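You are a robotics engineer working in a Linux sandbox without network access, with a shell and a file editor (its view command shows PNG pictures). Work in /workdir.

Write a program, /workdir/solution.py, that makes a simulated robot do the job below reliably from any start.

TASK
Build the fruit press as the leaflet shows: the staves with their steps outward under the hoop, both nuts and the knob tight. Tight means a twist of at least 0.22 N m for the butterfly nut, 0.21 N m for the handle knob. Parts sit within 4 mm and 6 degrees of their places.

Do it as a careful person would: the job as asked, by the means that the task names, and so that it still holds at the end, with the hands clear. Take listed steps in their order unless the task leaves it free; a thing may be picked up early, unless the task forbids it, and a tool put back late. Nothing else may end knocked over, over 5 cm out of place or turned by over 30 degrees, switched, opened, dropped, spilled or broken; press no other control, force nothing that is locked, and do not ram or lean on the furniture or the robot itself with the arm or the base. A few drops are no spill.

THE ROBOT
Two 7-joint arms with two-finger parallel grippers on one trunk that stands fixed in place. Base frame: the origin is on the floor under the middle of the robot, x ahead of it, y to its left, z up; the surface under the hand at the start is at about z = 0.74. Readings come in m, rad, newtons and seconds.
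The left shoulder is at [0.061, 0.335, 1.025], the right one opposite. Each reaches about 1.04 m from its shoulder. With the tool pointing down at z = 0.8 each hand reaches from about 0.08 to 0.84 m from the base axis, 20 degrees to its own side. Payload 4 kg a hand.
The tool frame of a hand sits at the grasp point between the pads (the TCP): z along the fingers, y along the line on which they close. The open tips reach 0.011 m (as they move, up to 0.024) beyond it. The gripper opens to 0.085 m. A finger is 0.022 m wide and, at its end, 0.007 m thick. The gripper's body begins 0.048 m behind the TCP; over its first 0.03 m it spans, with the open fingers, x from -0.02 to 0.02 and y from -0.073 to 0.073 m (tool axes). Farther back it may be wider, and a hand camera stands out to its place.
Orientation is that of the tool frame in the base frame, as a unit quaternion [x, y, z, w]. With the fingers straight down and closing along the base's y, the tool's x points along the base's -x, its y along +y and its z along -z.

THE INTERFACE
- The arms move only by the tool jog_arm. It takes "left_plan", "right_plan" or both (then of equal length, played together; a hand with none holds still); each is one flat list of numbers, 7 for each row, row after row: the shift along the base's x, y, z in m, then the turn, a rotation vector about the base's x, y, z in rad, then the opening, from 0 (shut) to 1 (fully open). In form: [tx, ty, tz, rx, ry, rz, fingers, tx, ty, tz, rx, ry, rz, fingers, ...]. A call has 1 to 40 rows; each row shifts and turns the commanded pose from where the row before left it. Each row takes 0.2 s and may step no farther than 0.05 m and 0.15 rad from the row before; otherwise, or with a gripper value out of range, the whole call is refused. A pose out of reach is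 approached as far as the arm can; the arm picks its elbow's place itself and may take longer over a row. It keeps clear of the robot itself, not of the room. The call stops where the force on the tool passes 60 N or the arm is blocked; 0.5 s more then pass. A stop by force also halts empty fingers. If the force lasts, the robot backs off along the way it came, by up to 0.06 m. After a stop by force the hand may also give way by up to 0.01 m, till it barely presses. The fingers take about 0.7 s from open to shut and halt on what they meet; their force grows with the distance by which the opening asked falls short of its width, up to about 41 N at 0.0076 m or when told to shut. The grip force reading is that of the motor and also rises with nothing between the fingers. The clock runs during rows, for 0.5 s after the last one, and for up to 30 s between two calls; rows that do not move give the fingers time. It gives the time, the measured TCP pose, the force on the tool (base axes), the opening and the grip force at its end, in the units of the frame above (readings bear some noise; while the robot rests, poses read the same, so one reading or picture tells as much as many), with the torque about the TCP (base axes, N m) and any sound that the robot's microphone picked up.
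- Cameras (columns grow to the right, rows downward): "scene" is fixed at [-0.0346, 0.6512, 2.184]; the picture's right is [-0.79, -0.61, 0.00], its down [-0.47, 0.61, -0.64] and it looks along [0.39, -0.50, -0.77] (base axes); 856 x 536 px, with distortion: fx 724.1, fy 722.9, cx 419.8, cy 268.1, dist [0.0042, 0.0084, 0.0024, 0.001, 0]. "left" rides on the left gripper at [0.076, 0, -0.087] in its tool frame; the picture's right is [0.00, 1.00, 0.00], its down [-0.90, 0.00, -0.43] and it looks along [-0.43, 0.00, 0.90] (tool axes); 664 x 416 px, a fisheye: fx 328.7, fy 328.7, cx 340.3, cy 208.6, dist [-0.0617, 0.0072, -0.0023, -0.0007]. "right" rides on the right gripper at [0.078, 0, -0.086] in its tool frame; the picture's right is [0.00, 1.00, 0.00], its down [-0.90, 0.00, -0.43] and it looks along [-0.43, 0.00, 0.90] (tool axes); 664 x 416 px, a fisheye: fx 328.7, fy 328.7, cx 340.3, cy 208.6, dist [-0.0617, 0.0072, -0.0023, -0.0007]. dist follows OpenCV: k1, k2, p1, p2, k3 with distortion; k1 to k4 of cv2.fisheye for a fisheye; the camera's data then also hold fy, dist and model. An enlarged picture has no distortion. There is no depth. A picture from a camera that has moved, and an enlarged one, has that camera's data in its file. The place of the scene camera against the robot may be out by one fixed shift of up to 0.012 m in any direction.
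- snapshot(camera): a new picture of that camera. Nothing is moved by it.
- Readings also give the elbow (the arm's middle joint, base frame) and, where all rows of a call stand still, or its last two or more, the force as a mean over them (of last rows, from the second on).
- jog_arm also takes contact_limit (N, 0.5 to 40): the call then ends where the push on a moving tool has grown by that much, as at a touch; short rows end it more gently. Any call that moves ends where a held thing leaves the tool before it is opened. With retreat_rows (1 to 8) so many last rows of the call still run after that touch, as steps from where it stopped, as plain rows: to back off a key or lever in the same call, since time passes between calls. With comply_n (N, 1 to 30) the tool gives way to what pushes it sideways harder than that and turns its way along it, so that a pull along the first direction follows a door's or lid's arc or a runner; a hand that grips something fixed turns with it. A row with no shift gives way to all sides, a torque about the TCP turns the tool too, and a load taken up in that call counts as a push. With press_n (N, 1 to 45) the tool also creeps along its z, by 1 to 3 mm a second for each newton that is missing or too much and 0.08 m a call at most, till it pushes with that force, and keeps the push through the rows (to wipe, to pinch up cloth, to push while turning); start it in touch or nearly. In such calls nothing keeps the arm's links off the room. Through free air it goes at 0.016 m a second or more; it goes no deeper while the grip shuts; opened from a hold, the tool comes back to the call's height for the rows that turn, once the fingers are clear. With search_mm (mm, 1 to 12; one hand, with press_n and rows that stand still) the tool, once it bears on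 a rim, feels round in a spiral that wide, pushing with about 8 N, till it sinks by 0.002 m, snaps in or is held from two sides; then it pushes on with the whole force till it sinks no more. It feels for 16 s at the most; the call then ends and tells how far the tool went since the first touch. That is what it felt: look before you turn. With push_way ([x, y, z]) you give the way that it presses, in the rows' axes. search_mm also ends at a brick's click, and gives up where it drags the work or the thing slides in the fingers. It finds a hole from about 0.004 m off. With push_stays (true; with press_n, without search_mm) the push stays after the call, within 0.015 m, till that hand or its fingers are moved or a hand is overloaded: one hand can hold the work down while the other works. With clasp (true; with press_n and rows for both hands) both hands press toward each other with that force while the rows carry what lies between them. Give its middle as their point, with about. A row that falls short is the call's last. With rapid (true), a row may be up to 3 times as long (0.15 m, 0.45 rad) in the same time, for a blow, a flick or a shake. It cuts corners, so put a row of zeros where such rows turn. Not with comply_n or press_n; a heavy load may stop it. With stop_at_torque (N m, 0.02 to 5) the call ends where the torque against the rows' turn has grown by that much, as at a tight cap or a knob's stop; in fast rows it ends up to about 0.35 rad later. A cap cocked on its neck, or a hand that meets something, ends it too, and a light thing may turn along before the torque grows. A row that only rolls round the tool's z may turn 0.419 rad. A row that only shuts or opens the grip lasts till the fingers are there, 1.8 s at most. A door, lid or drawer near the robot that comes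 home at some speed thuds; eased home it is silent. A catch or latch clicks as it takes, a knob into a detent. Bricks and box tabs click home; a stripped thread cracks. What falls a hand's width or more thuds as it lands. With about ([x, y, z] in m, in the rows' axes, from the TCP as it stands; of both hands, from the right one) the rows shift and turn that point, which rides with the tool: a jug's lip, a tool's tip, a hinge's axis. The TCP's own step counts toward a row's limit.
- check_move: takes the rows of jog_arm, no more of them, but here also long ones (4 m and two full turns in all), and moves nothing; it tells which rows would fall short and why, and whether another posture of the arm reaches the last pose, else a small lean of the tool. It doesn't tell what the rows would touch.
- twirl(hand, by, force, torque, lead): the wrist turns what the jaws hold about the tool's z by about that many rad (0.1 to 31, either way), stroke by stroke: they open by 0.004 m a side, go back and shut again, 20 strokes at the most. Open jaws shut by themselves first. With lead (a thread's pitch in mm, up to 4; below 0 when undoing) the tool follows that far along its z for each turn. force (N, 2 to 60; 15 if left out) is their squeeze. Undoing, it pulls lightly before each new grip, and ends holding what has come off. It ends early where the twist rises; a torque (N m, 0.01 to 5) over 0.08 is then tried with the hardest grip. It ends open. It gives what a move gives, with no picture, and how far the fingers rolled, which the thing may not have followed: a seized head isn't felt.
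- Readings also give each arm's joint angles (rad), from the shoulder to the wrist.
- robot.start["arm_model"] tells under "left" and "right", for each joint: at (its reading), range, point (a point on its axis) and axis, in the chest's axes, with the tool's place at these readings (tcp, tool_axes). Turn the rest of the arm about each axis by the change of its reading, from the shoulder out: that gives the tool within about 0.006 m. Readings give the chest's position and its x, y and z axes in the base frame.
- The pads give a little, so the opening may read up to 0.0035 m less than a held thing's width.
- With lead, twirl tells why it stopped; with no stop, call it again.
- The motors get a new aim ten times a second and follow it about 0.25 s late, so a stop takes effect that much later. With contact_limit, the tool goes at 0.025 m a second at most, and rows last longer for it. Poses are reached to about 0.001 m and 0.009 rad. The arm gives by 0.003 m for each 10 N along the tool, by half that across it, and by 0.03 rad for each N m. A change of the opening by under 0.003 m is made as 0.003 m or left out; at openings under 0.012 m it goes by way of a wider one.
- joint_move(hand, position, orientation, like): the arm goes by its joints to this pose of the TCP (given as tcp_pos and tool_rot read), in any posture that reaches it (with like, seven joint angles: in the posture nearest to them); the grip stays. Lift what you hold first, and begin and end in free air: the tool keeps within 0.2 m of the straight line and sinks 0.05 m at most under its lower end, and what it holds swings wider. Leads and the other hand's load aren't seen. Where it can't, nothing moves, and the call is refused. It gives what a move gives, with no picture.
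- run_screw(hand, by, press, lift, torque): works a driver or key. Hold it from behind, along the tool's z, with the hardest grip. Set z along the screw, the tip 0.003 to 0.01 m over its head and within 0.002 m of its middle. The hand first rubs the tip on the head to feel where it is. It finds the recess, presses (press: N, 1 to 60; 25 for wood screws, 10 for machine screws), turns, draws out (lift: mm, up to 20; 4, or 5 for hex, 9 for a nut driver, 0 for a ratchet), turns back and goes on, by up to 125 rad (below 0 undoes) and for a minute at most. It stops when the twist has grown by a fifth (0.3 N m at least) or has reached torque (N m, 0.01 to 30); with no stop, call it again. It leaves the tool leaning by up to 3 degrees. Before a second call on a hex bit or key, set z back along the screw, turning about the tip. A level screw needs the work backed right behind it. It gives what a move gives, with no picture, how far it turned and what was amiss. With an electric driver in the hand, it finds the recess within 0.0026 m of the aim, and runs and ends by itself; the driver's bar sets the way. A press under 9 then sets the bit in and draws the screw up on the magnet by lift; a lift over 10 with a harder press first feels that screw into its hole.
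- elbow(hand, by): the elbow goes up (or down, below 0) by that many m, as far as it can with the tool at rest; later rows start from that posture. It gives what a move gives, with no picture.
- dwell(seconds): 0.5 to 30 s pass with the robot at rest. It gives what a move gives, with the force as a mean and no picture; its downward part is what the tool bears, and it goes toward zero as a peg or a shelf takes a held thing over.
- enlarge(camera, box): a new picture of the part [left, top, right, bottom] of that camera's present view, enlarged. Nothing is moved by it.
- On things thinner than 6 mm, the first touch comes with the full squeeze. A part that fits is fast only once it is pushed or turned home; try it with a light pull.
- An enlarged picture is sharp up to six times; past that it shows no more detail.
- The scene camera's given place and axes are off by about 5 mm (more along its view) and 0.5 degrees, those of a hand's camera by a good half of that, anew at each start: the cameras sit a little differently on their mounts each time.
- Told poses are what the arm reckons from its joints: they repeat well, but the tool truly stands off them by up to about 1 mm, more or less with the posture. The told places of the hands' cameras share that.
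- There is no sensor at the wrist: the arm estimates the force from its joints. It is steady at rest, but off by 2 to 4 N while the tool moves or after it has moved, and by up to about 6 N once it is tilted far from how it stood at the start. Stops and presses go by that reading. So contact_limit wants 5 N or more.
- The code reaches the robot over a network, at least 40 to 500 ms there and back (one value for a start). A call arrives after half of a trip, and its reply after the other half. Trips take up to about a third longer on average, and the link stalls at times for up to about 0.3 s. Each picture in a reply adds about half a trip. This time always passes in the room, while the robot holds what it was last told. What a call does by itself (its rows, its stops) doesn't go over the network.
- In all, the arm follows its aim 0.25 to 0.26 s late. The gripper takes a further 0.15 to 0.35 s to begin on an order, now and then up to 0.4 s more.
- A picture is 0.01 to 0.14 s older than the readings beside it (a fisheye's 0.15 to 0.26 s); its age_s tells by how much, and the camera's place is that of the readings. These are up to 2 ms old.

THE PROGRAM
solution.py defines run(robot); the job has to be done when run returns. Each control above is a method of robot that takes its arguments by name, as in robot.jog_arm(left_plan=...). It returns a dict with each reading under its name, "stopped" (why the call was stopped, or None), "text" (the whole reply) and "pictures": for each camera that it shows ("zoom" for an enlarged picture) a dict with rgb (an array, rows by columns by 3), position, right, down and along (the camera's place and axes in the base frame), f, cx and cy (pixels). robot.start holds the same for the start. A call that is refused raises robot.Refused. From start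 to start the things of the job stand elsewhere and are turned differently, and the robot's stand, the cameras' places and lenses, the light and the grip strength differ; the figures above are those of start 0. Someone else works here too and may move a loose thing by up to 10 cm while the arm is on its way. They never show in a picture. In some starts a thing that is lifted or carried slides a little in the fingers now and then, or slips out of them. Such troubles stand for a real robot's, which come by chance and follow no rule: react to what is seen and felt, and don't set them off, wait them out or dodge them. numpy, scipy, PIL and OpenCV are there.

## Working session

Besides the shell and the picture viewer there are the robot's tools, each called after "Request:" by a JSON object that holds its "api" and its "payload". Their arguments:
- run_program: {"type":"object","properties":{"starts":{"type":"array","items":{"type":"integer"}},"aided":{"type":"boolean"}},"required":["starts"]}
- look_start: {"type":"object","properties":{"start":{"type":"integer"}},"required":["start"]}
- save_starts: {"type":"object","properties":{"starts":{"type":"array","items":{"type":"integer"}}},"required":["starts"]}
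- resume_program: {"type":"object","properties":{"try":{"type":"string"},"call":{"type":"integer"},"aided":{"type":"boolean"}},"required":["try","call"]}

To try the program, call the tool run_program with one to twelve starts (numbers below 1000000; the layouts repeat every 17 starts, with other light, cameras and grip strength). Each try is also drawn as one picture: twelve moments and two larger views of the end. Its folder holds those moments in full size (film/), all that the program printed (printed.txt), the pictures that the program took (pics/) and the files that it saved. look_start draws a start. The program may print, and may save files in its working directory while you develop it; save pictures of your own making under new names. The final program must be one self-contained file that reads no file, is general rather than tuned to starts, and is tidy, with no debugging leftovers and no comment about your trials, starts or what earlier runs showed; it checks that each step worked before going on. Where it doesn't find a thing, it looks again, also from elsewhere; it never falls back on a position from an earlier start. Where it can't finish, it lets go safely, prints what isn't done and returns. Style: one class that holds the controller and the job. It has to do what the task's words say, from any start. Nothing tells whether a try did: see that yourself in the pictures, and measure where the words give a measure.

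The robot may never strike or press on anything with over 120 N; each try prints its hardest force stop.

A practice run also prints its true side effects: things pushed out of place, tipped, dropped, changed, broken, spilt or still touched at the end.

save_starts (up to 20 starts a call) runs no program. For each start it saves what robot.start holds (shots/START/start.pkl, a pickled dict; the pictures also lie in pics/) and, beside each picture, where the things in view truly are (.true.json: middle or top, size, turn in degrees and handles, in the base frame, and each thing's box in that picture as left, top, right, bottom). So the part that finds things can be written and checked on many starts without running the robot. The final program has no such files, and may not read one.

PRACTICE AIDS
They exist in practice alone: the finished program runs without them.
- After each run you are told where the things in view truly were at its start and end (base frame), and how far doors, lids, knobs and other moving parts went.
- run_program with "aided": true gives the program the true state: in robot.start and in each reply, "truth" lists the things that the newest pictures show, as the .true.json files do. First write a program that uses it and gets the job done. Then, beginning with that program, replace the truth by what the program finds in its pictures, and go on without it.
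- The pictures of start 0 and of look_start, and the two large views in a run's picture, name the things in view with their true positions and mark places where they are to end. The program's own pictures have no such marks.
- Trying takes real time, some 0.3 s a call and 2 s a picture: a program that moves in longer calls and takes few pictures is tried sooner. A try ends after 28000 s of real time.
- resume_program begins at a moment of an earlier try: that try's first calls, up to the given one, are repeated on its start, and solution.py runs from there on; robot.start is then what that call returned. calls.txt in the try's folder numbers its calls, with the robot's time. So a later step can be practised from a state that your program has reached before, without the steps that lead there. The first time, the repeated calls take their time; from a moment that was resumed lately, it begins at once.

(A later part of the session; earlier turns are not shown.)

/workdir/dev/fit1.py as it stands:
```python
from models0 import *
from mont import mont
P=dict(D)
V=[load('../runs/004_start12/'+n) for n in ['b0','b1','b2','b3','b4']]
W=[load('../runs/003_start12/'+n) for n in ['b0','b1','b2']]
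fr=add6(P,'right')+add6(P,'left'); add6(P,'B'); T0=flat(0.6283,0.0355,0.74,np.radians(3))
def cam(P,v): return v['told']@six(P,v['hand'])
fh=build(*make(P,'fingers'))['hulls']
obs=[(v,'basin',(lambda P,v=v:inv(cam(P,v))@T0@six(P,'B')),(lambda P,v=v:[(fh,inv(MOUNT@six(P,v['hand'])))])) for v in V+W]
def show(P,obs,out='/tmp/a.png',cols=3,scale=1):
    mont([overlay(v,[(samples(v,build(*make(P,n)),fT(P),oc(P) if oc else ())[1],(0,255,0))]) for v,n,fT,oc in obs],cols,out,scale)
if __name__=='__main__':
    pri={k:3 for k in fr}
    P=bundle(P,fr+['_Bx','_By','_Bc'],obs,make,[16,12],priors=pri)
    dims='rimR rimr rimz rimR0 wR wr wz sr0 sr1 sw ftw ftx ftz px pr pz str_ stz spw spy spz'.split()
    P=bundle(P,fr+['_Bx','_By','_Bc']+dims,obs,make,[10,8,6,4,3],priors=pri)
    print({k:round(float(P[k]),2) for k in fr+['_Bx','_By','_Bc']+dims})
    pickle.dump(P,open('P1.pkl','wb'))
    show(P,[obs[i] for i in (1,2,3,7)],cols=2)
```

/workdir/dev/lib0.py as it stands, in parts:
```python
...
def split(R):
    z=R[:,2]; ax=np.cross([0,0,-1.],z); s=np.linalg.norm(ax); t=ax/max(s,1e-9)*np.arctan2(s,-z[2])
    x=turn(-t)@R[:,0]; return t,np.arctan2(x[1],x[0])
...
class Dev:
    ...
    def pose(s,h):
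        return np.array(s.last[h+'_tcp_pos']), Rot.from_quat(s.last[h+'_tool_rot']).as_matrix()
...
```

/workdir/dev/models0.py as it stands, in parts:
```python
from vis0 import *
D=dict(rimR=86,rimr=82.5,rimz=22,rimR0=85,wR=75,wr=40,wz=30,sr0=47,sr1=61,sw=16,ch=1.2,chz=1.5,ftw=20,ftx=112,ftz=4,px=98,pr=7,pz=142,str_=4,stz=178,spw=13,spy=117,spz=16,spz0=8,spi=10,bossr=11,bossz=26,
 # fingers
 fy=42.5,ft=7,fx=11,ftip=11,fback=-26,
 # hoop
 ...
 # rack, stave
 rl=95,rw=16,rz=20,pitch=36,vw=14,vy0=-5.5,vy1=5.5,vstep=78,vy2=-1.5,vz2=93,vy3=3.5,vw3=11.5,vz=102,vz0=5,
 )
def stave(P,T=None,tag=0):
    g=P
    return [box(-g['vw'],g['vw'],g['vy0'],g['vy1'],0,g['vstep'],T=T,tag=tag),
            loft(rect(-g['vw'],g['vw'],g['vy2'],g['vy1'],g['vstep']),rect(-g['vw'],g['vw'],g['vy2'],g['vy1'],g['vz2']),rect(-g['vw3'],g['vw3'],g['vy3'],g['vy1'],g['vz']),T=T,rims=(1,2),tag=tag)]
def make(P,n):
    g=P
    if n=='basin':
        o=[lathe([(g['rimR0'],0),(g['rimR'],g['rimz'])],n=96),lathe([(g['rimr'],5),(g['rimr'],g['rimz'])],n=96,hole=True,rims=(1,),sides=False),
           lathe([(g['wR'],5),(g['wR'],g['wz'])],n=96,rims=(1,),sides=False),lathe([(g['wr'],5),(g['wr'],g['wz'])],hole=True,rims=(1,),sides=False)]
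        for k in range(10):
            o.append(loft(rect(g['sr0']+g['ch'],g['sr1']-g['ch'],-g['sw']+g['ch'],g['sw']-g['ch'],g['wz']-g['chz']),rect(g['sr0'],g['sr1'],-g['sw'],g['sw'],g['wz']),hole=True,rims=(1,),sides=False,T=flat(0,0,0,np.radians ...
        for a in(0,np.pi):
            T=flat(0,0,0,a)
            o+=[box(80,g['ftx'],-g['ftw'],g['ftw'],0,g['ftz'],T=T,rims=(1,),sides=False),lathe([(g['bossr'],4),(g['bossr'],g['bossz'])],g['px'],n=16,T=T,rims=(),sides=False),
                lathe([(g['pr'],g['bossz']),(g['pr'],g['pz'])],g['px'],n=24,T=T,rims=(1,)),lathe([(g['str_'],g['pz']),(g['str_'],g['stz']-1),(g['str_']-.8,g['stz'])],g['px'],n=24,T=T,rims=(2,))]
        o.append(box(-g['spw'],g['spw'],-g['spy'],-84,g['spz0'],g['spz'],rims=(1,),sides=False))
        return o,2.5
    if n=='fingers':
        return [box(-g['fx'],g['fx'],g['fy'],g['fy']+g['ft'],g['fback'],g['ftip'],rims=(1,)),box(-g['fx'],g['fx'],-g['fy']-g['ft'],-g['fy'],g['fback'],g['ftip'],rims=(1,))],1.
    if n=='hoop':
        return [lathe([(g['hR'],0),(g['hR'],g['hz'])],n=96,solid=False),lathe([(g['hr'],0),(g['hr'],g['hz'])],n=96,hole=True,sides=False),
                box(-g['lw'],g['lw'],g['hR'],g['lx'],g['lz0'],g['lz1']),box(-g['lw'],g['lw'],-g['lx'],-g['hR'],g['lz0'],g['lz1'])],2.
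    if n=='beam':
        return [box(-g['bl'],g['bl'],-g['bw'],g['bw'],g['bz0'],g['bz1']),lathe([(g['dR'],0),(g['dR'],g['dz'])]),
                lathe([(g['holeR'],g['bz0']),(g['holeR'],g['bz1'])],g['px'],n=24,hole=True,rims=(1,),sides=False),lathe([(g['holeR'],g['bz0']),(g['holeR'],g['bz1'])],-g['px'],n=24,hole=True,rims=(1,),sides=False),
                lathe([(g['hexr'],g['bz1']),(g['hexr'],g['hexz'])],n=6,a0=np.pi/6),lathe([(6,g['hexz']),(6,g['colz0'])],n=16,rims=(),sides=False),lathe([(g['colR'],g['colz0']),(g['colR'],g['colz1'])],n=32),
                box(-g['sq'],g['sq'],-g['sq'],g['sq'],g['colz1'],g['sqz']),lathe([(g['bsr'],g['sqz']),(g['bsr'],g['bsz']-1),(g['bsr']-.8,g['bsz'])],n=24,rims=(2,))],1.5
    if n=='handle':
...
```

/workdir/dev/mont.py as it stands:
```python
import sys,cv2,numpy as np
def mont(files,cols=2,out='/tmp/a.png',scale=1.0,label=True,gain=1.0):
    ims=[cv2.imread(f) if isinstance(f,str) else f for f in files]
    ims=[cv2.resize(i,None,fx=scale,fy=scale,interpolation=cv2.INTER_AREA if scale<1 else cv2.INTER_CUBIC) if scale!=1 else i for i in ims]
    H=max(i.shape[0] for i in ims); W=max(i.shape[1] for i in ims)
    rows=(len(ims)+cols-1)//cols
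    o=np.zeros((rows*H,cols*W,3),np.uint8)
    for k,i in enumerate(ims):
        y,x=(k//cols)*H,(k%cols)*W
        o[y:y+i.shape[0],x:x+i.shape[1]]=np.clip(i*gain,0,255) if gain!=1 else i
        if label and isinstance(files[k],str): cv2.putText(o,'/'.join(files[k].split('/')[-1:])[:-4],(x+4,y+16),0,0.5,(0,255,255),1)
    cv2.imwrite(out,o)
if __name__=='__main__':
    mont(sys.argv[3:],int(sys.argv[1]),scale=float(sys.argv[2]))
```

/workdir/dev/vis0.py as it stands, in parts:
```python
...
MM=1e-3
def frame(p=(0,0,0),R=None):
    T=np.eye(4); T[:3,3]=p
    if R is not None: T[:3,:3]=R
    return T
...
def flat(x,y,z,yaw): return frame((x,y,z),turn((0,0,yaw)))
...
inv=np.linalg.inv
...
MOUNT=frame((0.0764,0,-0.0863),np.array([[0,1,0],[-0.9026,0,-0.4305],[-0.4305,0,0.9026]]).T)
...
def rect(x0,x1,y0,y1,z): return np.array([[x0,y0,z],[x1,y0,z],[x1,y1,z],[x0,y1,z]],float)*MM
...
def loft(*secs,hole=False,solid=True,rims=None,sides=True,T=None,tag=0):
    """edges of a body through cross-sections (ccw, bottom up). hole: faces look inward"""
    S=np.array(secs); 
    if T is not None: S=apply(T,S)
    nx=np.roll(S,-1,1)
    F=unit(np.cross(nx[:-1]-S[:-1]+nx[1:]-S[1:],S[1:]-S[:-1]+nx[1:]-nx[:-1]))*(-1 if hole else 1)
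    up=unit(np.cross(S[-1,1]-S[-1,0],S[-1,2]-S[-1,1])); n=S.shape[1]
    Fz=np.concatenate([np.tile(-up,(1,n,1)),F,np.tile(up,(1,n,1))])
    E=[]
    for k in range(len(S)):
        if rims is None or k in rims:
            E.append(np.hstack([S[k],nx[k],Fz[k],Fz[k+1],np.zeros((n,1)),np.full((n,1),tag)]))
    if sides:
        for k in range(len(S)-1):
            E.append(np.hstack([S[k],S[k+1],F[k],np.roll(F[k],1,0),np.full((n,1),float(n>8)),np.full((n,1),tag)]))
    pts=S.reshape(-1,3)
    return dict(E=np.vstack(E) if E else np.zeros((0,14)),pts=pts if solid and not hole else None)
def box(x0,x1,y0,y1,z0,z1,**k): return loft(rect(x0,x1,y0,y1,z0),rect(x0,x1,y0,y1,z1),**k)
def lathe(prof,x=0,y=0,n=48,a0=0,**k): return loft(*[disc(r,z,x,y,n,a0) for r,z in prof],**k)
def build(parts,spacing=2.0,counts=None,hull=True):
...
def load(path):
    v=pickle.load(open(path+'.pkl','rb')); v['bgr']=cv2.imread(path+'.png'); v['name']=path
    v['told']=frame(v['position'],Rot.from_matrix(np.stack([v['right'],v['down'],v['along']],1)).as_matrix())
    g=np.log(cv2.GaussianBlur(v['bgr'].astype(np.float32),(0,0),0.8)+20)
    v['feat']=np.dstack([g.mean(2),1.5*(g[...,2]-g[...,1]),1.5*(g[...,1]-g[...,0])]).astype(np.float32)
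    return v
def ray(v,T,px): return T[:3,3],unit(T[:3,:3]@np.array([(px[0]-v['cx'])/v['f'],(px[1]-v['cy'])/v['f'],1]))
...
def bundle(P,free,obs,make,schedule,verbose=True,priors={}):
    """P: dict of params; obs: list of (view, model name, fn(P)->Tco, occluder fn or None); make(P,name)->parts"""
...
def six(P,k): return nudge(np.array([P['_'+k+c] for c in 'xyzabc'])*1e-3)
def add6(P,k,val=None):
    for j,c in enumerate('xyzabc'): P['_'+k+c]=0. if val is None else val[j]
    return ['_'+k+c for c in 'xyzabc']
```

View /tmp/a.png

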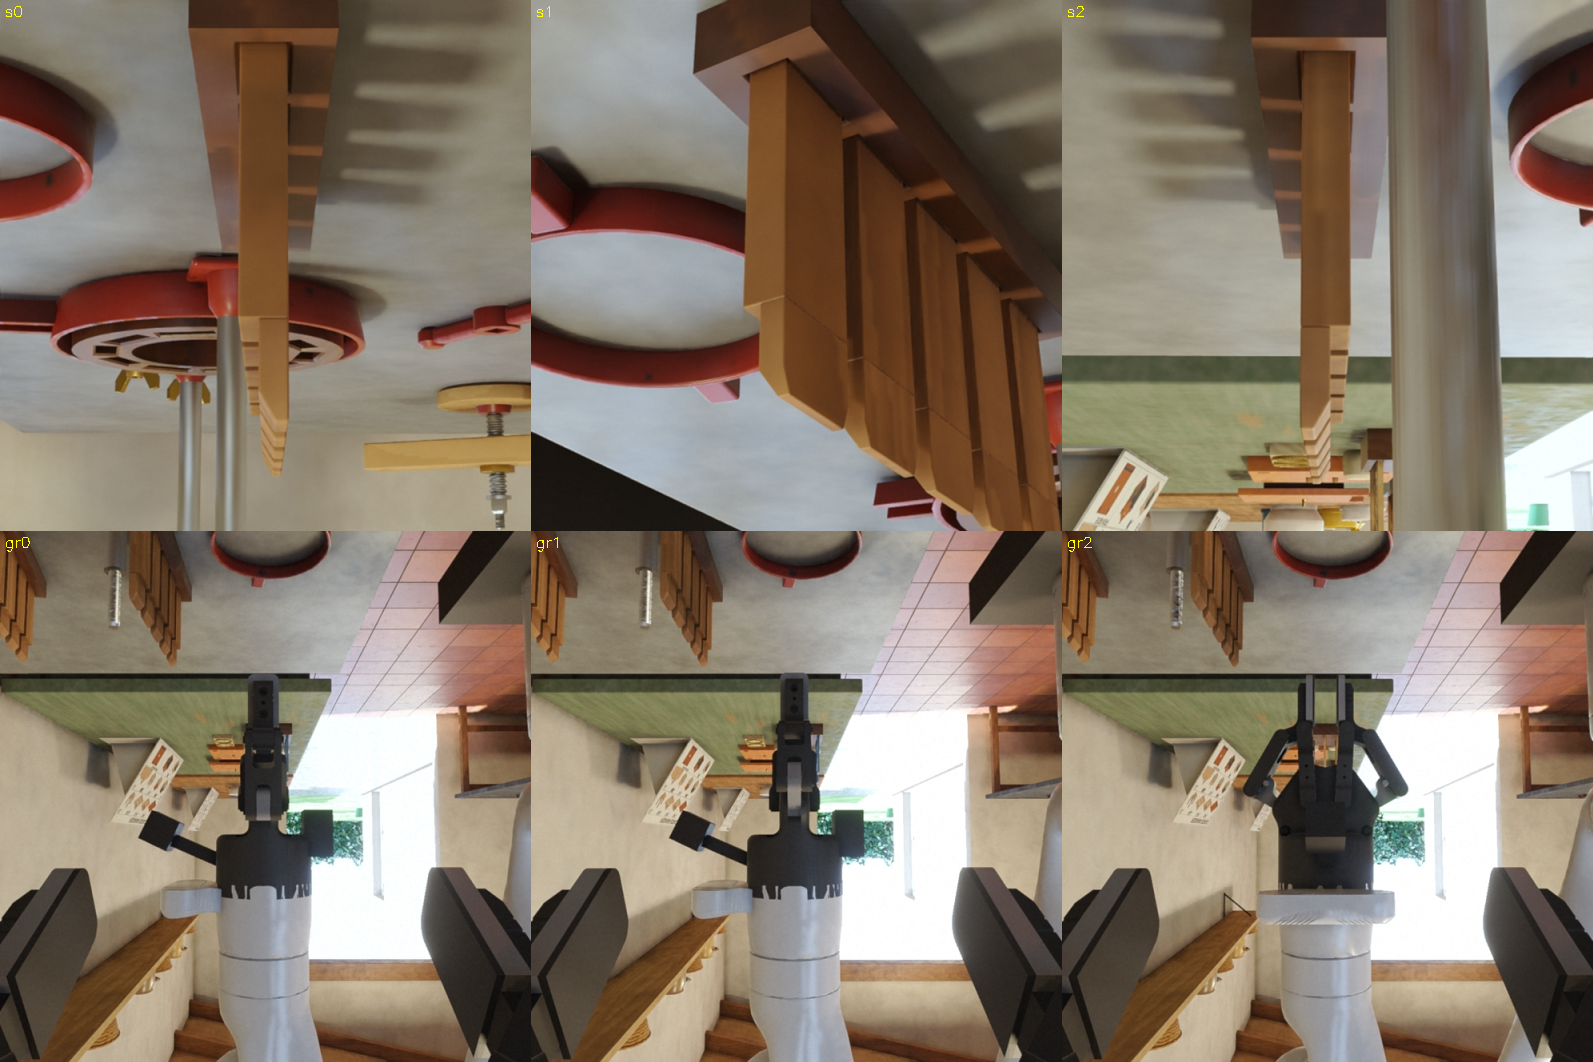

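```bash
cd /workdir/dev; python3 - <<'EOF'
s=open('models0.py').read()
s=s.replace("rimR=86,rimr=82.5,rimz=22,rimR0=85,wR=75,wr=40,wz=30,sr0=47,sr1=61,sw=16,ch=1.2,chz=1.5","rimR=86,rimr=82,rimz=24,rimR0=82,wR=74.5,wr=42,wz=27,sr0=48.2,sr1=62.8,sw=15.8,ch=1.5,chz=2.0").replace("pz=142","pz=140").replace("spw=13,spy=117","spw=15,spy=116")
s=s.replace("hole=True,rims=(1,),sides=False,T=flat(0,0,0,np.radians(18+36*k))","hole=True,rims=(0,1),sides=False,T=flat(0,0,0,np.radians(18+36*k))")
open('models0.py','w').write(s)
s=open('vis0.py').read()
s=s.replace("""    Fz=np.concatenate([np.tile(-up,(1,n,1)),F,np.tile(up,(1,n,1))])""","""    Fz=np.concatenate([F[:1] if hole else np.tile(-up,(1,n,1)),F,np.tile(up,(1,n,1))])""")
open('vis0.py','w').write(s)
EOF
cat > fit2.py <<'EOF'
from models0 import *
from mont import mont
from fit1 import show
P=dict(D); obs=[]; fobs=[]; fr=[]; pri={}; pv=[]
fh=build(*make(P,'fingers'))['hulls']
for s in (9,33,22):
    d=f'../runs/007_start{s}/'; b,a=pickle.load(open(d+'basin.pk','rb')); T0=flat(b[0],b[1],0.74,a)
    k=add6(P,f'B{s}'); fr+=[k[0],k[1],k[2],k[5]]; pri[k[2]]=1
    for h in 'lr':
        k=add6(P,f'{h}{s}'); fr+=k; pri.update({x:4 for x in k})
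        for j in range(6):
            v=load(d+f'{h}{j}'); k=add6(P,f'v{h}{s}{j}'); pv+=k; pri.update({x:(0.35 if i<3 else 1.3)/5*5 for i,x in enumerate(k)})
            obs.append((v,'basin',(lambda P,v=v,h=h,s=s,j=j,T0=T0:inv(v['told']@six(P,f'v{h}{s}{j}')@six(P,f'{h}{s}'))@T0@six(P,f'B{s}')),(lambda P,h=h,s=s:[(fh,inv(MOUNT@six(P,f'{h}{s}')))])))
        for n in('f','fa','fb'):
            fobs.append((load(d+h+n),'fingers',(lambda P,h=h,s=s:inv(MOUNT@six(P,f'{h}{s}'))),None))
P=bundle(P,fr,obs,make,[20,16,12,8,5],priors=pri)
dims='rimR rimr rimz rimR0 wR wr wz sr0 sr1 sw ch chz ftw ftx ftz px pr pz str_ stz spw spy spz'.split()
P=bundle(P,fr+dims,obs,make,[4,3],priors=pri)
for k in pv: pri[k]*=0.5
P=bundle(P,fr+dims+pv,obs,make,[3,2,2],priors=pri)
print({k:round(float(P[k]),2) for k in dims})
for s in (9,33,22):
    for n in 'Blr': print(s,n,np.round([P[f'_{n}{s}{c}'] for c in 'xyzabc'],2))
print('view noise',np.round(np.std(np.array([P[k] for k in pv]).reshape(-1,6),0),2))
pickle.dump(P,open('P2.pkl','wb'))
show(P,fobs[:6],cols=3,scale=0.8)
EOF
time python3 fit2.py
```

```text
rng 20 n 47785 med 1.56 in1 0.38 maxstep 6.98
rng 16 n 48143 med 1.19 in1 0.44 maxstep 5.35
rng 12 n 48215 med 1.08 in1 0.47 maxstep 3.26
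rng 8 n 48169 med 0.96 in1 0.52 maxstep 1.29
rng 5 n 47246 med 0.85 in1 0.57 maxstep 1.21
rng 4 n 45582 med 0.62 in1 0.68 maxstep 2.48
rng 3 n 42786 med 0.57 in1 0.72 maxstep 0.85
rng 3 n 42516 med 0.34 in1 0.85 maxstep 1.55
rng 2 n 39908 med 0.28 in1 0.93 maxstep 0.5
rng 2 n 39842 med 0.27 in1 0.93 maxstep 0.18
{'rimR': 85.99, 'rimr': 81.88, 'rimz': 24.06, 'rimR0': 81.88, 'wR': 74.22, 'wr': 41.82, 'wz': 27.54, 'sr0': 48.77, 'sr1': 62.41, 'sw': 15.3, 'ch': 1.5, 'chz': 2.0, 'ftw': 19.95, 'ftx': 112.0, 'ftz': 5.0, 'px': 98.18, 'pr': 6.86, 'pz': 139.99, 'str_': 4.03, 'stz': 178.58, 'spw': 14.94, 'spy': 116.91, 'spz': 15.95}
9 B [ 0.74 -0.15 -1.24  0.    0.   -6.13]
9 l [ 1.21 -1.71 -0.82 -3.17 -0.59 -0.61]
9 r [ 2.29  1.   -2.81 -3.29  0.84  3.9 ]
33 B [ 0.17  1.04 -0.1   0.    0.   -1.24]
33 l [ 0.5  -1.6   2.62 -6.08 -0.09 -6.69]
33 r [-1.21  0.66 -4.13 -3.92  1.94  0.93]
22 B [ 0.82  1.56 -0.08  0.    0.   -5.62]
22 l [-0.48 -4.45 -4.32  0.38 -6.42 -1.22]
22 r [ 0.91  0.74 -0.64 -5.63  1.89  0.85]
view noise [0.09 0.07 0.02 0.33 0.41 0.04]
real	0m10.706s
user	0m15.926s
sys	0m0.779s
```

View /tmp/a.png

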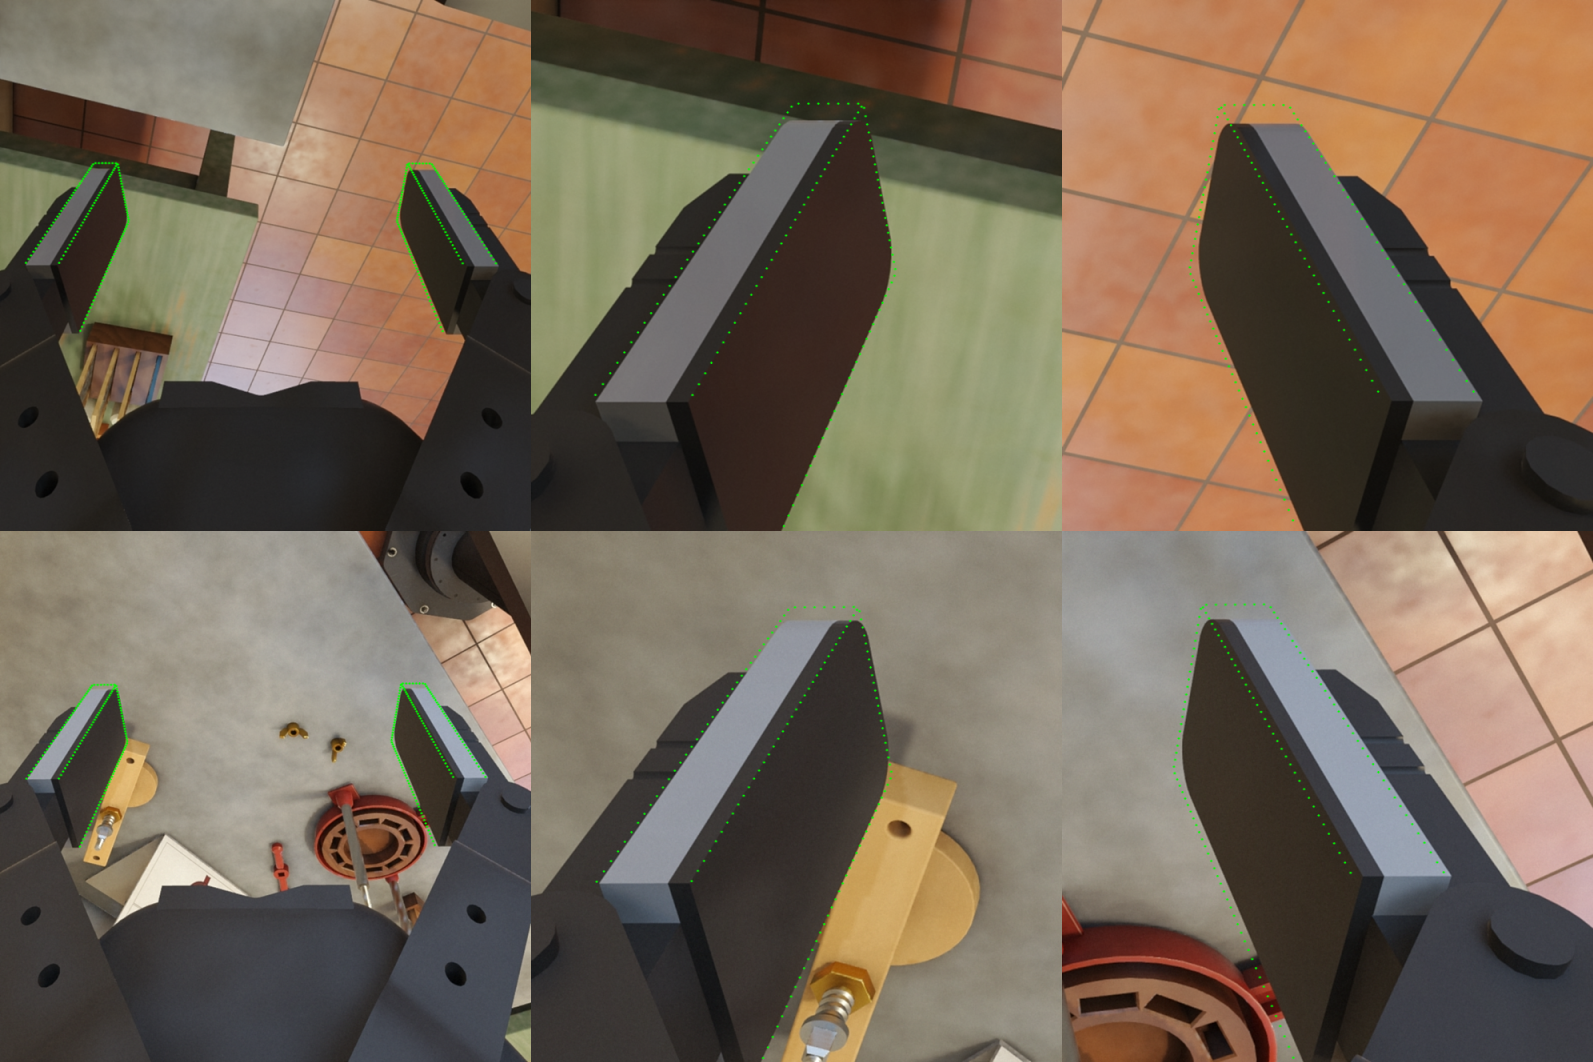

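```bash
cd /workdir/dev; python3 - <<'EOF'
s=open('models0.py').read()
s=s.replace("lathe([(g['wR'],5),(g['wR'],g['wz'])],n=96,rims=(1,),sides=False)","lathe([(g['wR'],5),(g['wR'],g['wz'])],n=96,rims=(1,),sides=False,solid=False)")
s=s.replace("wz=27,sr0=48.2,sr1=62.8,sw=15.8,ch=1.5,chz=2.0","wz=28,sr0=48.2,sr1=62.8,sw=15.8,ch=1.5,chz=2.0").replace("ftz=4","ftz=5")
s=s.replace("fy=42.5,ft=7,fx=11,ftip=11,fback=-26,","fy=42.5,ft=7.5,fp=1.4,fx=11,ftip=11,fback=-26.5,frad=4.5,")
a=s.index("        return [box(-g['fx']"); b=s.index("    if n=='hoop'")
s=s[:a]+'''        t=np.linspace(0,np.pi/2,5); r=g['frad']
        arc=np.stack([g['fx']-r+r*np.cos(t),g['ftip']-r+r*np.sin(t)],1)
        pr=np.vstack([[[-g['fx'],g['fback']],[g['fx'],g['fback']]],arc,arc[::-1]*[-1,1]])
        o=[]
        for a in(0,np.pi):
            for y0,y1 in((g['fy']+g['ft'],g['fy']+g['fp']),(g['fy']+g['fp'],g['fy'])):
                p=loft(*[np.stack([pr[:,0],0*pr[:,0]+y,pr[:,1]],1)*MM for y in(y0,y1)],T=flat(0,0,0,a),rims=(0,1) if y1>g['fy'] else (1,))
                E=p['E']; E[(E[:,12]>0)&(E[:,2]<-.02),12]=0
                p['E']=E[~((E[:,2]<-.02)&(E[:,5]<-.02)&(E[:,0]+E[:,3]<.01))]
                o.append(p)
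        return o,1.
'''+s[b:]
open('models0.py','w').write(s)
s=open('fit2.py').read()
s=s.replace("for k in pv: pri[k]*=0.5\nP=bundle(P,fr+dims+pv,obs,make,[3,2,2],priors=pri)","""for k in pv: pri[k]*=1.5
P=bundle(P,fr+dims+pv,obs,make,[3,2,2],priors=pri)
for s in (9,33,22):
    for n in 'Blr': print(s,n,np.round([P[f'_{n}{s}{c}'] for c in 'xyzabc'],2))
fd='fy ft fp fx ftip fback frad'.split()
Q=dict(P); mk=[k for k in fr if k[1] in 'lr']
Q=bundle(Q,mk,fobs,make,[25,16,10],priors=pri)
Q=bundle(Q,mk+fd[1:],fobs,make,[8,6,4,3,3],priors={**pri,'fx':0.1,'ftip':.1})
print({k:round(float(Q[k]),2) for k in fd})
for s in (9,33,22):
    for n in 'lr':
        Td=(MOUNT@six(P,f'{n}{s}'))@inv(MOUNT@six(Q,f'{n}{s}'))
        print(s,n,np.round([Q[f'_{n}{s}{c}'] for c in 'xyzabc'],2),'fingers in tool',np.round(Td[:3,3]*1e3,2),np.round(Rot.from_matrix(Td[:3,:3]).as_rotvec()*1e3,1))
pickle.dump(Q,open('Q2.pkl','wb'))
""").replace("""for s in (9,33,22):
    for n in 'Blr': print(s,n,np.round([P[f'_{n}{s}{c}'] for c in 'xyzabc'],2))
print('view""","print('view").replace("show(P,fobs[:6],cols=3,scale=0.8)","show(Q,fobs[3:6],cols=3,scale=0.8)")
open('fit2.py','w').write(s)
EOF
time python3 fit2.py | tail -n +8
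```

```text
rng 3 n 53485 med 0.26 in1 0.88 maxstep 4.21
rng 2 n 52438 med 0.2 in1 0.96 maxstep 0.69
rng 2 n 52802 med 0.2 in1 0.96 maxstep 0.34
9 B [ 0.71 -0.06 -1.43  0.    0.   -7.01]
9 l [ 1.25 -1.57 -0.85 -2.75 -0.81  0.07]
9 r [ 2.18  1.1  -2.77 -3.07  1.07  4.42]
33 B [ 0.12  0.86 -0.23  0.    0.   -0.63]
33 l [ 0.58 -1.24  2.68 -4.83 -0.65 -6.79]
33 r [-1.32  0.79 -4.2  -3.56  2.29  0.36]
22 B [ 0.49  1.3  -1.03  0.    0.   -4.66]
22 l [-0.82 -4.48 -3.57  1.05 -5.45 -2.27]
22 r [ 0.8   0.9   0.23 -4.49  0.44  0.55]
rng 25 n 4302 med 0.93 in1 0.52 maxstep 6.27
rng 16 n 4285 med 0.87 in1 0.55 maxstep 1.58
rng 10 n 3990 med 0.68 in1 0.61 maxstep 1.75
rng 8 n 3959 med 0.2 in1 0.93 maxstep 1.25
rng 6 n 4308 med 0.17 in1 0.99 maxstep 0.14
rng 4 n 4301 med 0.16 in1 0.99 maxstep 0.18
rng 3 n 4274 med 0.16 in1 0.99 maxstep 0.07
rng 3 n 4272 med 0.16 in1 0.99 maxstep 0.01
{'fy': 42.5, 'ft': 6.61, 'fp': 1.56, 'fx': 10.91, 'ftip': 11.0, 'fback': -26.29, 'frad': 4.67}
9 l [ 0.69 -1.19 -0.25 -1.19  0.39 -2.96] fingers in tool [ 0.46  0.34 -0.5 ] [-0.2 -1.6  3.3]
9 r [ 1.79  1.74 -2.45 -1.59  1.55  2.47] fingers in tool [ 0.58  0.28 -0.12] [-0.4 -1.5  2. ]
33 l [ 0.91 -0.74  3.84 -2.03 -1.37 -4.65] fingers in tool [ 0.72 -0.18 -1.04] [ 0.3 -2.8 -2.2]
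33 r [-0.92  1.02 -3.14 -2.24  1.49  1.64] fingers in tool [ 0.55 -0.26 -0.95] [-0.2 -1.3 -1.5]
22 l [-1.03 -3.71 -2.73  3.04 -5.22 -3.25] fingers in tool [ 0.88  0.15 -0.59] [-0.2 -2.   1. ]
22 r [ 0.82  2.06  0.32 -1.91 -1.24 -0.37] fingers in tool [0.87 0.14 0.23] [-1.9 -2.6  0.1]
{'rimR': 85.97, 'rimr': 81.88, 'rimz': 24.28, 'rimR0': 81.71, 'wR': 74.22, 'wr': 41.83, 'wz': 27.74, 'sr0': 48.75, 'sr1': 62.39, 'sw': 15.33, 'ch': 1.17, 'chz': 1.5, 'ftw': 19.91, 'ftx': 111.98, 'ftz': 5.31, 'px': 98.16, 'pr': 6.86, 'pz': 140.22, 'str_': 4.01, 'stz': 178.63, 'spw': 14.96, 'spy': 116.96, 'spz': 16.07}
view noise [0.16 0.14 0.16 0.64 0.74 0.35]
real	0m12.336s
user	0m18.827s
sys	0m0.707s
```

View /tmp/a.png

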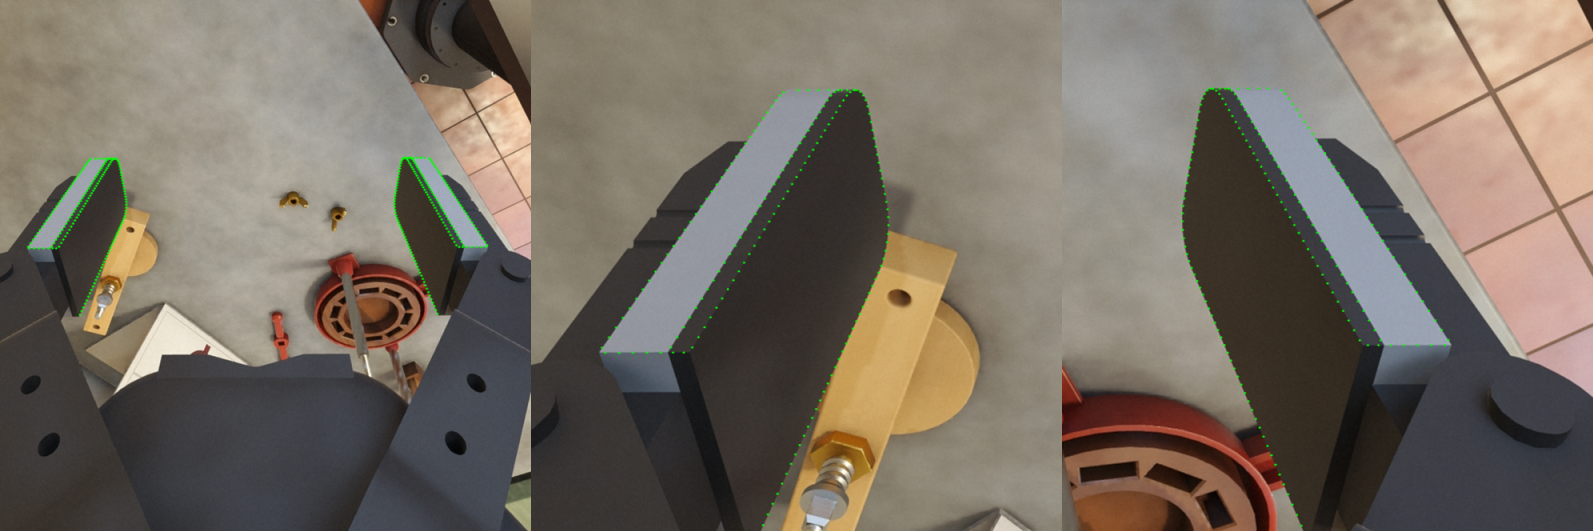

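```bash
cd /workdir/dev; cat > fit3.py <<'EOF'
from models0 import *
from mont import mont
from fit1 import show
Q=pickle.load(open('Q2.pkl','rb')); P=pickle.load(open('P2.pkl','rb'))
for k in 'ft fp fx ftip fback frad'.split(): P[k]=Q[k]
# finger dims that agree with the multi-view mounts
fobs=[];fr=[];pri={}
for s in (9,33,22):
    d=f'../runs/007_start{s}/'
    for h in 'lr':
        k=add6(P,f'e{h}{s}'); fr+=k; pri.update({x:(0.15 if i<3 else 1.)*.5 for i,x in enumerate(k)})
        for n in('f','fa','fb'): fobs.append((load(d+h+n),'fingers',(lambda P,h=h,s=s:inv(MOUNT@six(P,f'{h}{s}'))@six(P,f'e{h}{s}')),None))
fd='fy ft fp fx ftip fback frad'.split()
P=bundle(P,fr+fd,fobs,make,[16,10,6,4,3,3,3],priors=pri,verbose=False)
print({k:round(float(P[k]),2) for k in fd}); print(np.round(np.array([P[k] for k in fr]).reshape(-1,6),2))
# other parts, start 12
P1=pickle.load(open('P1.pkl','rb')); d='../runs/004_start12/'
for h in('left','right'): add6(P,h,[P1['_'+h+c] for c in 'xyzabc'])
fo=[(load(d+n),'fingers',(lambda P,h=h:inv(MOUNT@six(P,h))),None) for h,n in(('right','b0'),('right','m0'),('right','m1'))]+[(load('../runs/003_start12/'+n),'fingers',(lambda P:inv(MOUNT@six(P,'left'))),None) for n in('b0','b1','b2')]
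mk=add6(P,'left',[P['_left'+c] for c in 'xyzabc'])+add6(P,'right',[P['_right'+c] for c in 'xyzabc'])
print(np.round([P[k] for k in mk],2)); P=bundle(P,mk,fo,make,[8,5,3,3],priors={k:3 for k in mk},verbose=False); print(np.round([P[k] for k in mk],2))
pickle.dump(P,open('P3.pkl','wb'))
EOF
python3 fit3.py
cat > fit4.py <<'EOF'
from models0 import *
from mont import mont
from fit1 import show
import sys
P={**D,**{k:v for k,v in pickle.load(open('P3.pkl','rb')).items() if k[0]=='_' or k[0]=='f'}}
fh=build(*make(P,'fingers'))['hulls']; allobs=[]
def part(name,files,pose,dims,sched,pre=[24,16],mk=None,zfree=False):
    global P
    k=add6(P,name); fr=[k[0],k[1],k[5]]; pv=[]; pri={}; obs=[]; T0=flat(pose[0],pose[1],pose[3] if len(pose)>3 else .74,np.radians(pose[2]))
    if zfree: fr+=k[2:5]
    for f in files:
        v=load('../runs/'+f); q=add6(P,f); pv+=q; pri.update({x:(0.3 if i<3 else 1.3) for i,x in enumerate(q)}); m=mk or v['hand']
        obs.append((v,name,(lambda P,v=v,f=f,m=m:inv(v['told']@six(P,f)@six(P,m))@T0@six(P,name)),(lambda P,m=m:[(fh,inv(MOUNT@six(P,m)))])))
    dims=dims.split(); pri.update({x:6 for x in dims})
    if pre: P=bundle(P,fr,obs,make,pre,priors=pri,verbose=False)
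    P=bundle(P,fr+dims,obs,make,sched[:-1],priors=pri,verbose=False)
    P=bundle(P,fr+dims+pv,obs,make,[sched[-1]]*2,priors=pri,verbose=False)
    print(name,{k:round(float(P[k]),2) for k in fr+dims}); return obs
a='004_start12/'
if __name__=='__main__':
    o1=part('hoop',[a+'h0',a+'h1',a+'h2'],(0.422,0.339,134),'hR hr hz lw lz0 lz1 lx',[10,8,6,4,3])
    o2=part('beam',[a+'m0',a+'m1',a+'m2',a+'m3',a+'m4',a+'g1'],(0.648,-0.247,-94),'bl bw bz0 bz1 dR dz holeR px hexr hexz colR colz0 colz1 sq sqz bsr bsz',[24,20,14,10,6,4,3],pre=[10])
    o3=part('handle',[a+'g0',a+'g1',a+'m0'],(0.513,-0.333,104),'gR gz gs ge ger gez ger2 gw gaz gaz0',[8,6,4,3])
    o4=part('nut',[a+'n0',a+'n1'],(0.405,0.119,96),'nR nr nz nh nt nx nzt nx1 nz2 nx2 nz3',[20,14,10,6,4])
    show(P,[o1[1],o2[1],o2[2],o3[1],o4[0],o4[1]],cols=3,scale=0.8)
EOF
python3 fit4.py
```

```text
{'fy': 42.99, 'ft': 6.65, 'fp': 1.57, 'fx': 11.03, 'ftip': 11.64, 'fback': -26.57, 'frad': 5.55}
[[-0.01  0.02  0.   -0.   -0.   -0.02]
 [ 0.01  0.04  0.    0.02 -0.01 -0.05]
 [-0.03 -0.08 -0.01 -0.06 -0.01  0.09]
 [-0.01 -0.03 -0.   -0.    0.    0.03]
 [-0.    0.11  0.01  0.04 -0.   -0.09]
 [ 0.04  0.08  0.    0.02 -0.03 -0.08]]
[-1.46 -1.07  1.55 -3.48  4.69 -1.01  1.59 -0.51 -0.43 -0.46  1.75  1.02]
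[-1.63 -2.24  2.19 -3.63  4.94 -0.82  1.48 -1.74  0.13 -0.76  1.43  1.24]
hoop {'_hoopx': 1.19, '_hoopy': 1.07, '_hoopc': 5.84, 'hR': 62.16, 'hr': 59.14, 'hz': 14.48, 'lw': 6.01, 'lz0': 0.34, 'lz1': 13.65, 'lx': 83.7}
beam {'_beamx': 1.15, '_beamy': -0.57, '_beamc': 2.21, 'bl': 111.98, 'bw': 15.87, 'bz0': 39.7, 'bz1': 60.45, 'dR': 46.1, 'dz': 12.3, 'holeR': 4.76, 'px': 98.27, 'hexr': 13.44, 'hexz': 66.85, 'colR': 10.07, 'colz0': 85.15, 'colz1': 85.16, 'sq': 5.0, 'sqz': 97.28, 'bsr': 3.93, 'bsz': 111.97}
handle {'_handlex': -0.78, '_handley': 0.8, '_handlec': 1.19, 'gR': 12.88, 'gz': 11.42, 'gs': 5.07, 'ge': 58.23, 'ger': 8.91, 'gez': 9.09, 'ger2': 6.0, 'gw': 5.75, 'gaz': 9.24, 'gaz0': 2.49}
nut {'_nutx': -0.28, '_nuty': 1.31, '_nutc': 9.1, 'nR': 9.04, 'nr': 7.54, 'nz': 10.64, 'nh': 4.38, 'nt': 1.81, 'nx': 18.76, 'nzt': 19.74, 'nx1': 12.72, 'nz2': 11.95, 'nx2': 12.57, 'nz3': 3.67}
```

View /tmp/a.png

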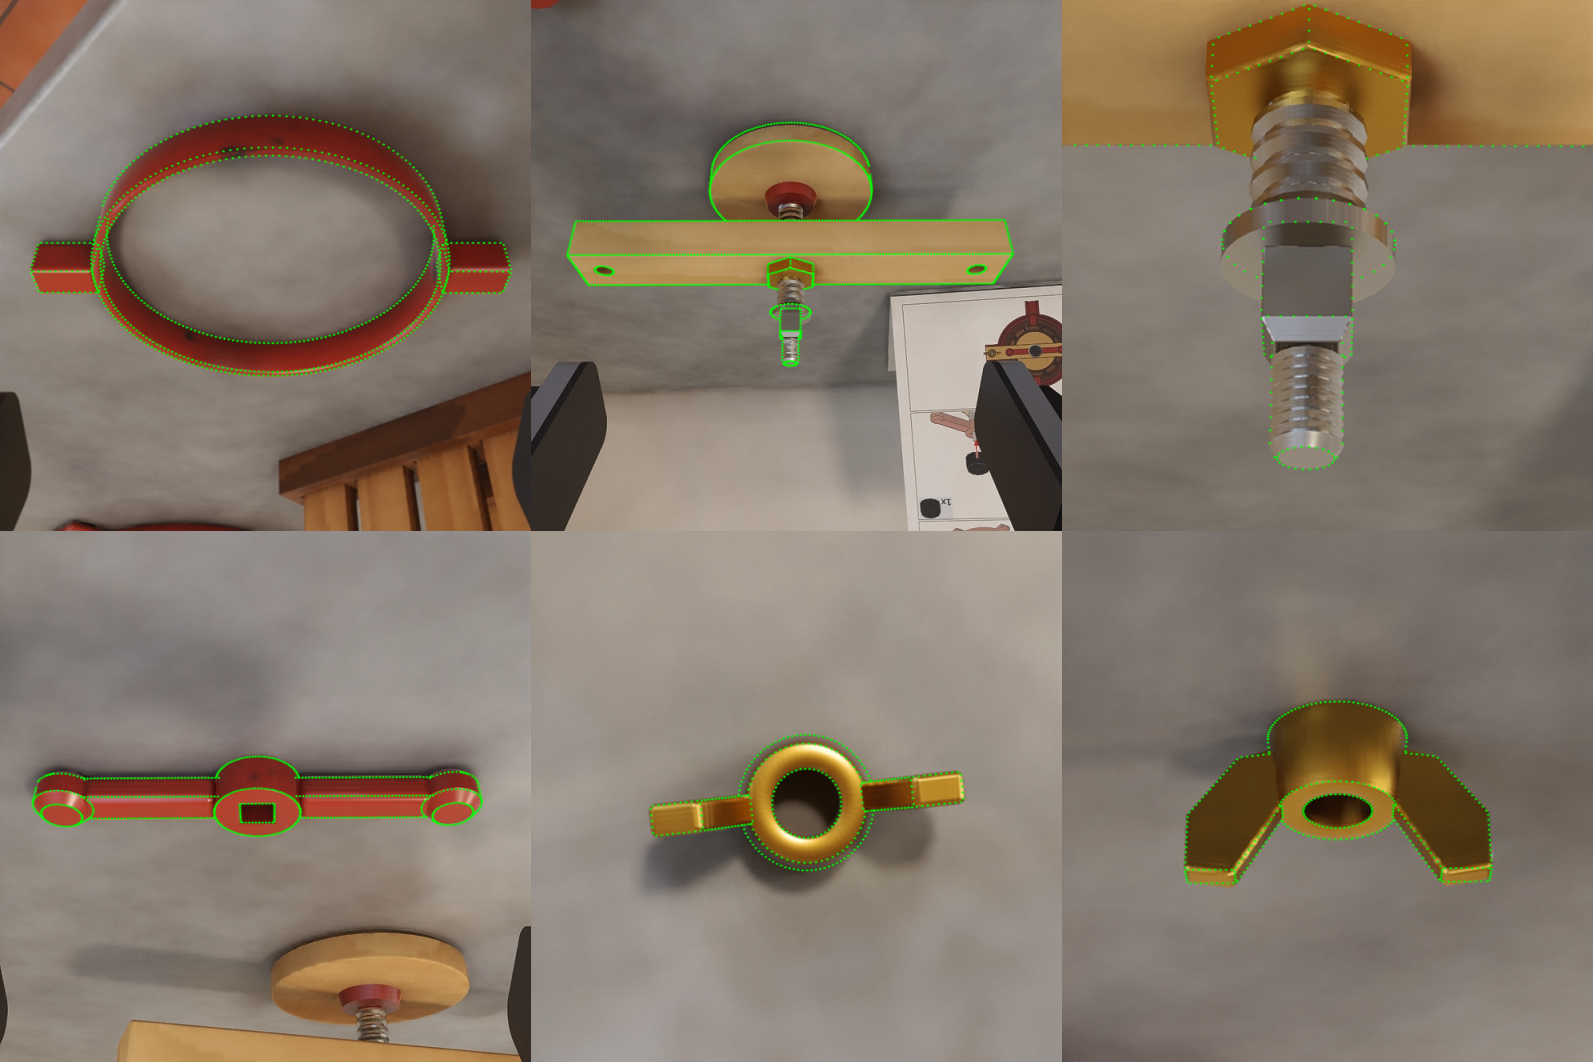

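```bash
cd /workdir/dev; python3 - <<'EOF'
s=open('models0.py').read()
s=s.replace("rect(-g['vw3'],g['vw3'],g['vy3'],g['vy1'],g['vz'])","rect(-g['vw3'],g['vw3'],g['vy3'],g['vy4'],g['vz'])").replace("vy2=-1.5,vz2=93,vy3=3.5,","vy2=-1.0,vz2=94,vy3=2.5,vy4=3.5,")
open('models0.py','w').write(s)
EOF
cat > fit5.py <<'EOF'
import fit4
from fit4 import *
fit4.P.update(fy=42.6,ft=6.6,ftip=11,frad=4.7)
o1=part('full',[a+'r0',a+'r1',a+'r2',a+'h2'],(0.577,0.305,84+180),'rl rw rz pitch vw vy0 vstep vy2 vz2 vw3 vz',[14,10,8,6,4,3],pre=[16])
show(fit4.P,[o1[0],o1[1],o1[2]],'/tmp/b.png',cols=3,scale=0.8)
b='007_start9/'
o2=part('full',[b+'s0',b+'s1',b+'s2',b+'s3'],(0.530,0.265,91+180),'rl rw rz vw vy0 vy1 vstep vy2 vz2 vy3 vy4 vw3 vz',[10,8,6,4,3],mk='l9',pre=[16,10])
show(fit4.P,[o2[0],o2[1],o2[3]],cols=3,scale=0.8)
cv2.imwrite('/tmp/a.png',np.vstack([cv2.imread('/tmp/b.png'),cv2.imread('/tmp/a.png')]))
# gripper outline
def hit(name,px,axis):
    v=load('../runs/007_start9/'+name); T=v['told']@six(fit4.P,'r9'); G=frame(*v['left_pose']); c,d=ray(v,inv(G)@T,((px[0]%531)/.8,(px[1]-531)/.8))
    return np.round((c-d*c[axis]/d[axis])*1000)
for n,p in dict(tip=(263,674),padL=(247,700),linkL=(241,765),linkL2=(239,810),cubeA=(158,810),cubeB=(181,826),cubeC=(138,838),cubeD=(163,853),boxA=(303,810),boxB=(333,810),boxC=(333,855),baseL=(217,838),baseR=(310,890),visA=(161,888),visB=(163,917),wrist=(221,950)).items(): print(n,hit('gr0',p,1),end='; ')
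print()
for n,p in dict(tip=(1312,675),fout=(1298,690),fout2=(1296,722),knuck=(1278,730),elbow=(1243,793),base=(1279,830),palm=(1325,765),vis=(1257,900),vis2=(1394,900)).items(): print(n,hit('gr2',p,0),end='; ')
EOF
python3 fit5.py;  d=../runs/007_start9; python3 -c "
from mont import mont
mont(['$d/lf0.png','$d/lf1.png'],2,'/tmp/b.png')"
```

```text
full {'_fullx': 0.61, '_fully': -1.76, '_fullc': 8.71, 'rl': 94.12, 'rw': 17.03, 'rz': 17.78, 'pitch': 36.06, 'vw': 14.01, 'vy0': -5.64, 'vstep': 78.91, 'vy2': -1.12, 'vz2': 94.51, 'vw3': 11.38, 'vz': 101.26}
full {'_fullx': -0.08, '_fully': -0.34, '_fullc': 0.99, 'rl': 93.98, 'rw': 16.99, 'rz': 19.54, 'vw': 13.98, 'vy0': -5.33, 'vy1': 5.53, 'vstep': 79.22, 'vy2': -0.81, 'vz2': 95.54, 'vy3': 2.84, 'vy4': 5.36, 'vw3': 11.42, 'vz': 101.59}
tip [ 0.  0. 29.]; padL [13.  0.  8.]; linkL [ 18.   0. -46.]; linkL2 [ 20.   0. -82.]; cubeA [ 85.   0. -82.]; cubeB [ 66.   0. -94.]; cubeC [ 100.    0. -104.]; cubeD [  80.    0. -116.]; boxA [-31.   0. -82.]; boxB [-55.   0. -82.]; boxC [ -54.    0. -118.]; baseL [  38.    0. -104.]; baseR [ -36.    0. -145.]; visA [  82.    0. -143.]; visB [  80.    0. -166.]; wrist [  34.    0. -191.]; 
tip [  0. -11.  28.]; fout [  0. -23.  15.]; fout2 [  0. -24. -11.]; knuck [  0. -39. -18.]; elbow [  0. -67. -69.]; base [  0. -38. -98.]; palm [  0.  -1. -47.]; vis [   0.  -55. -153.]; vis2 [   0.   53. -154.]; 
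```

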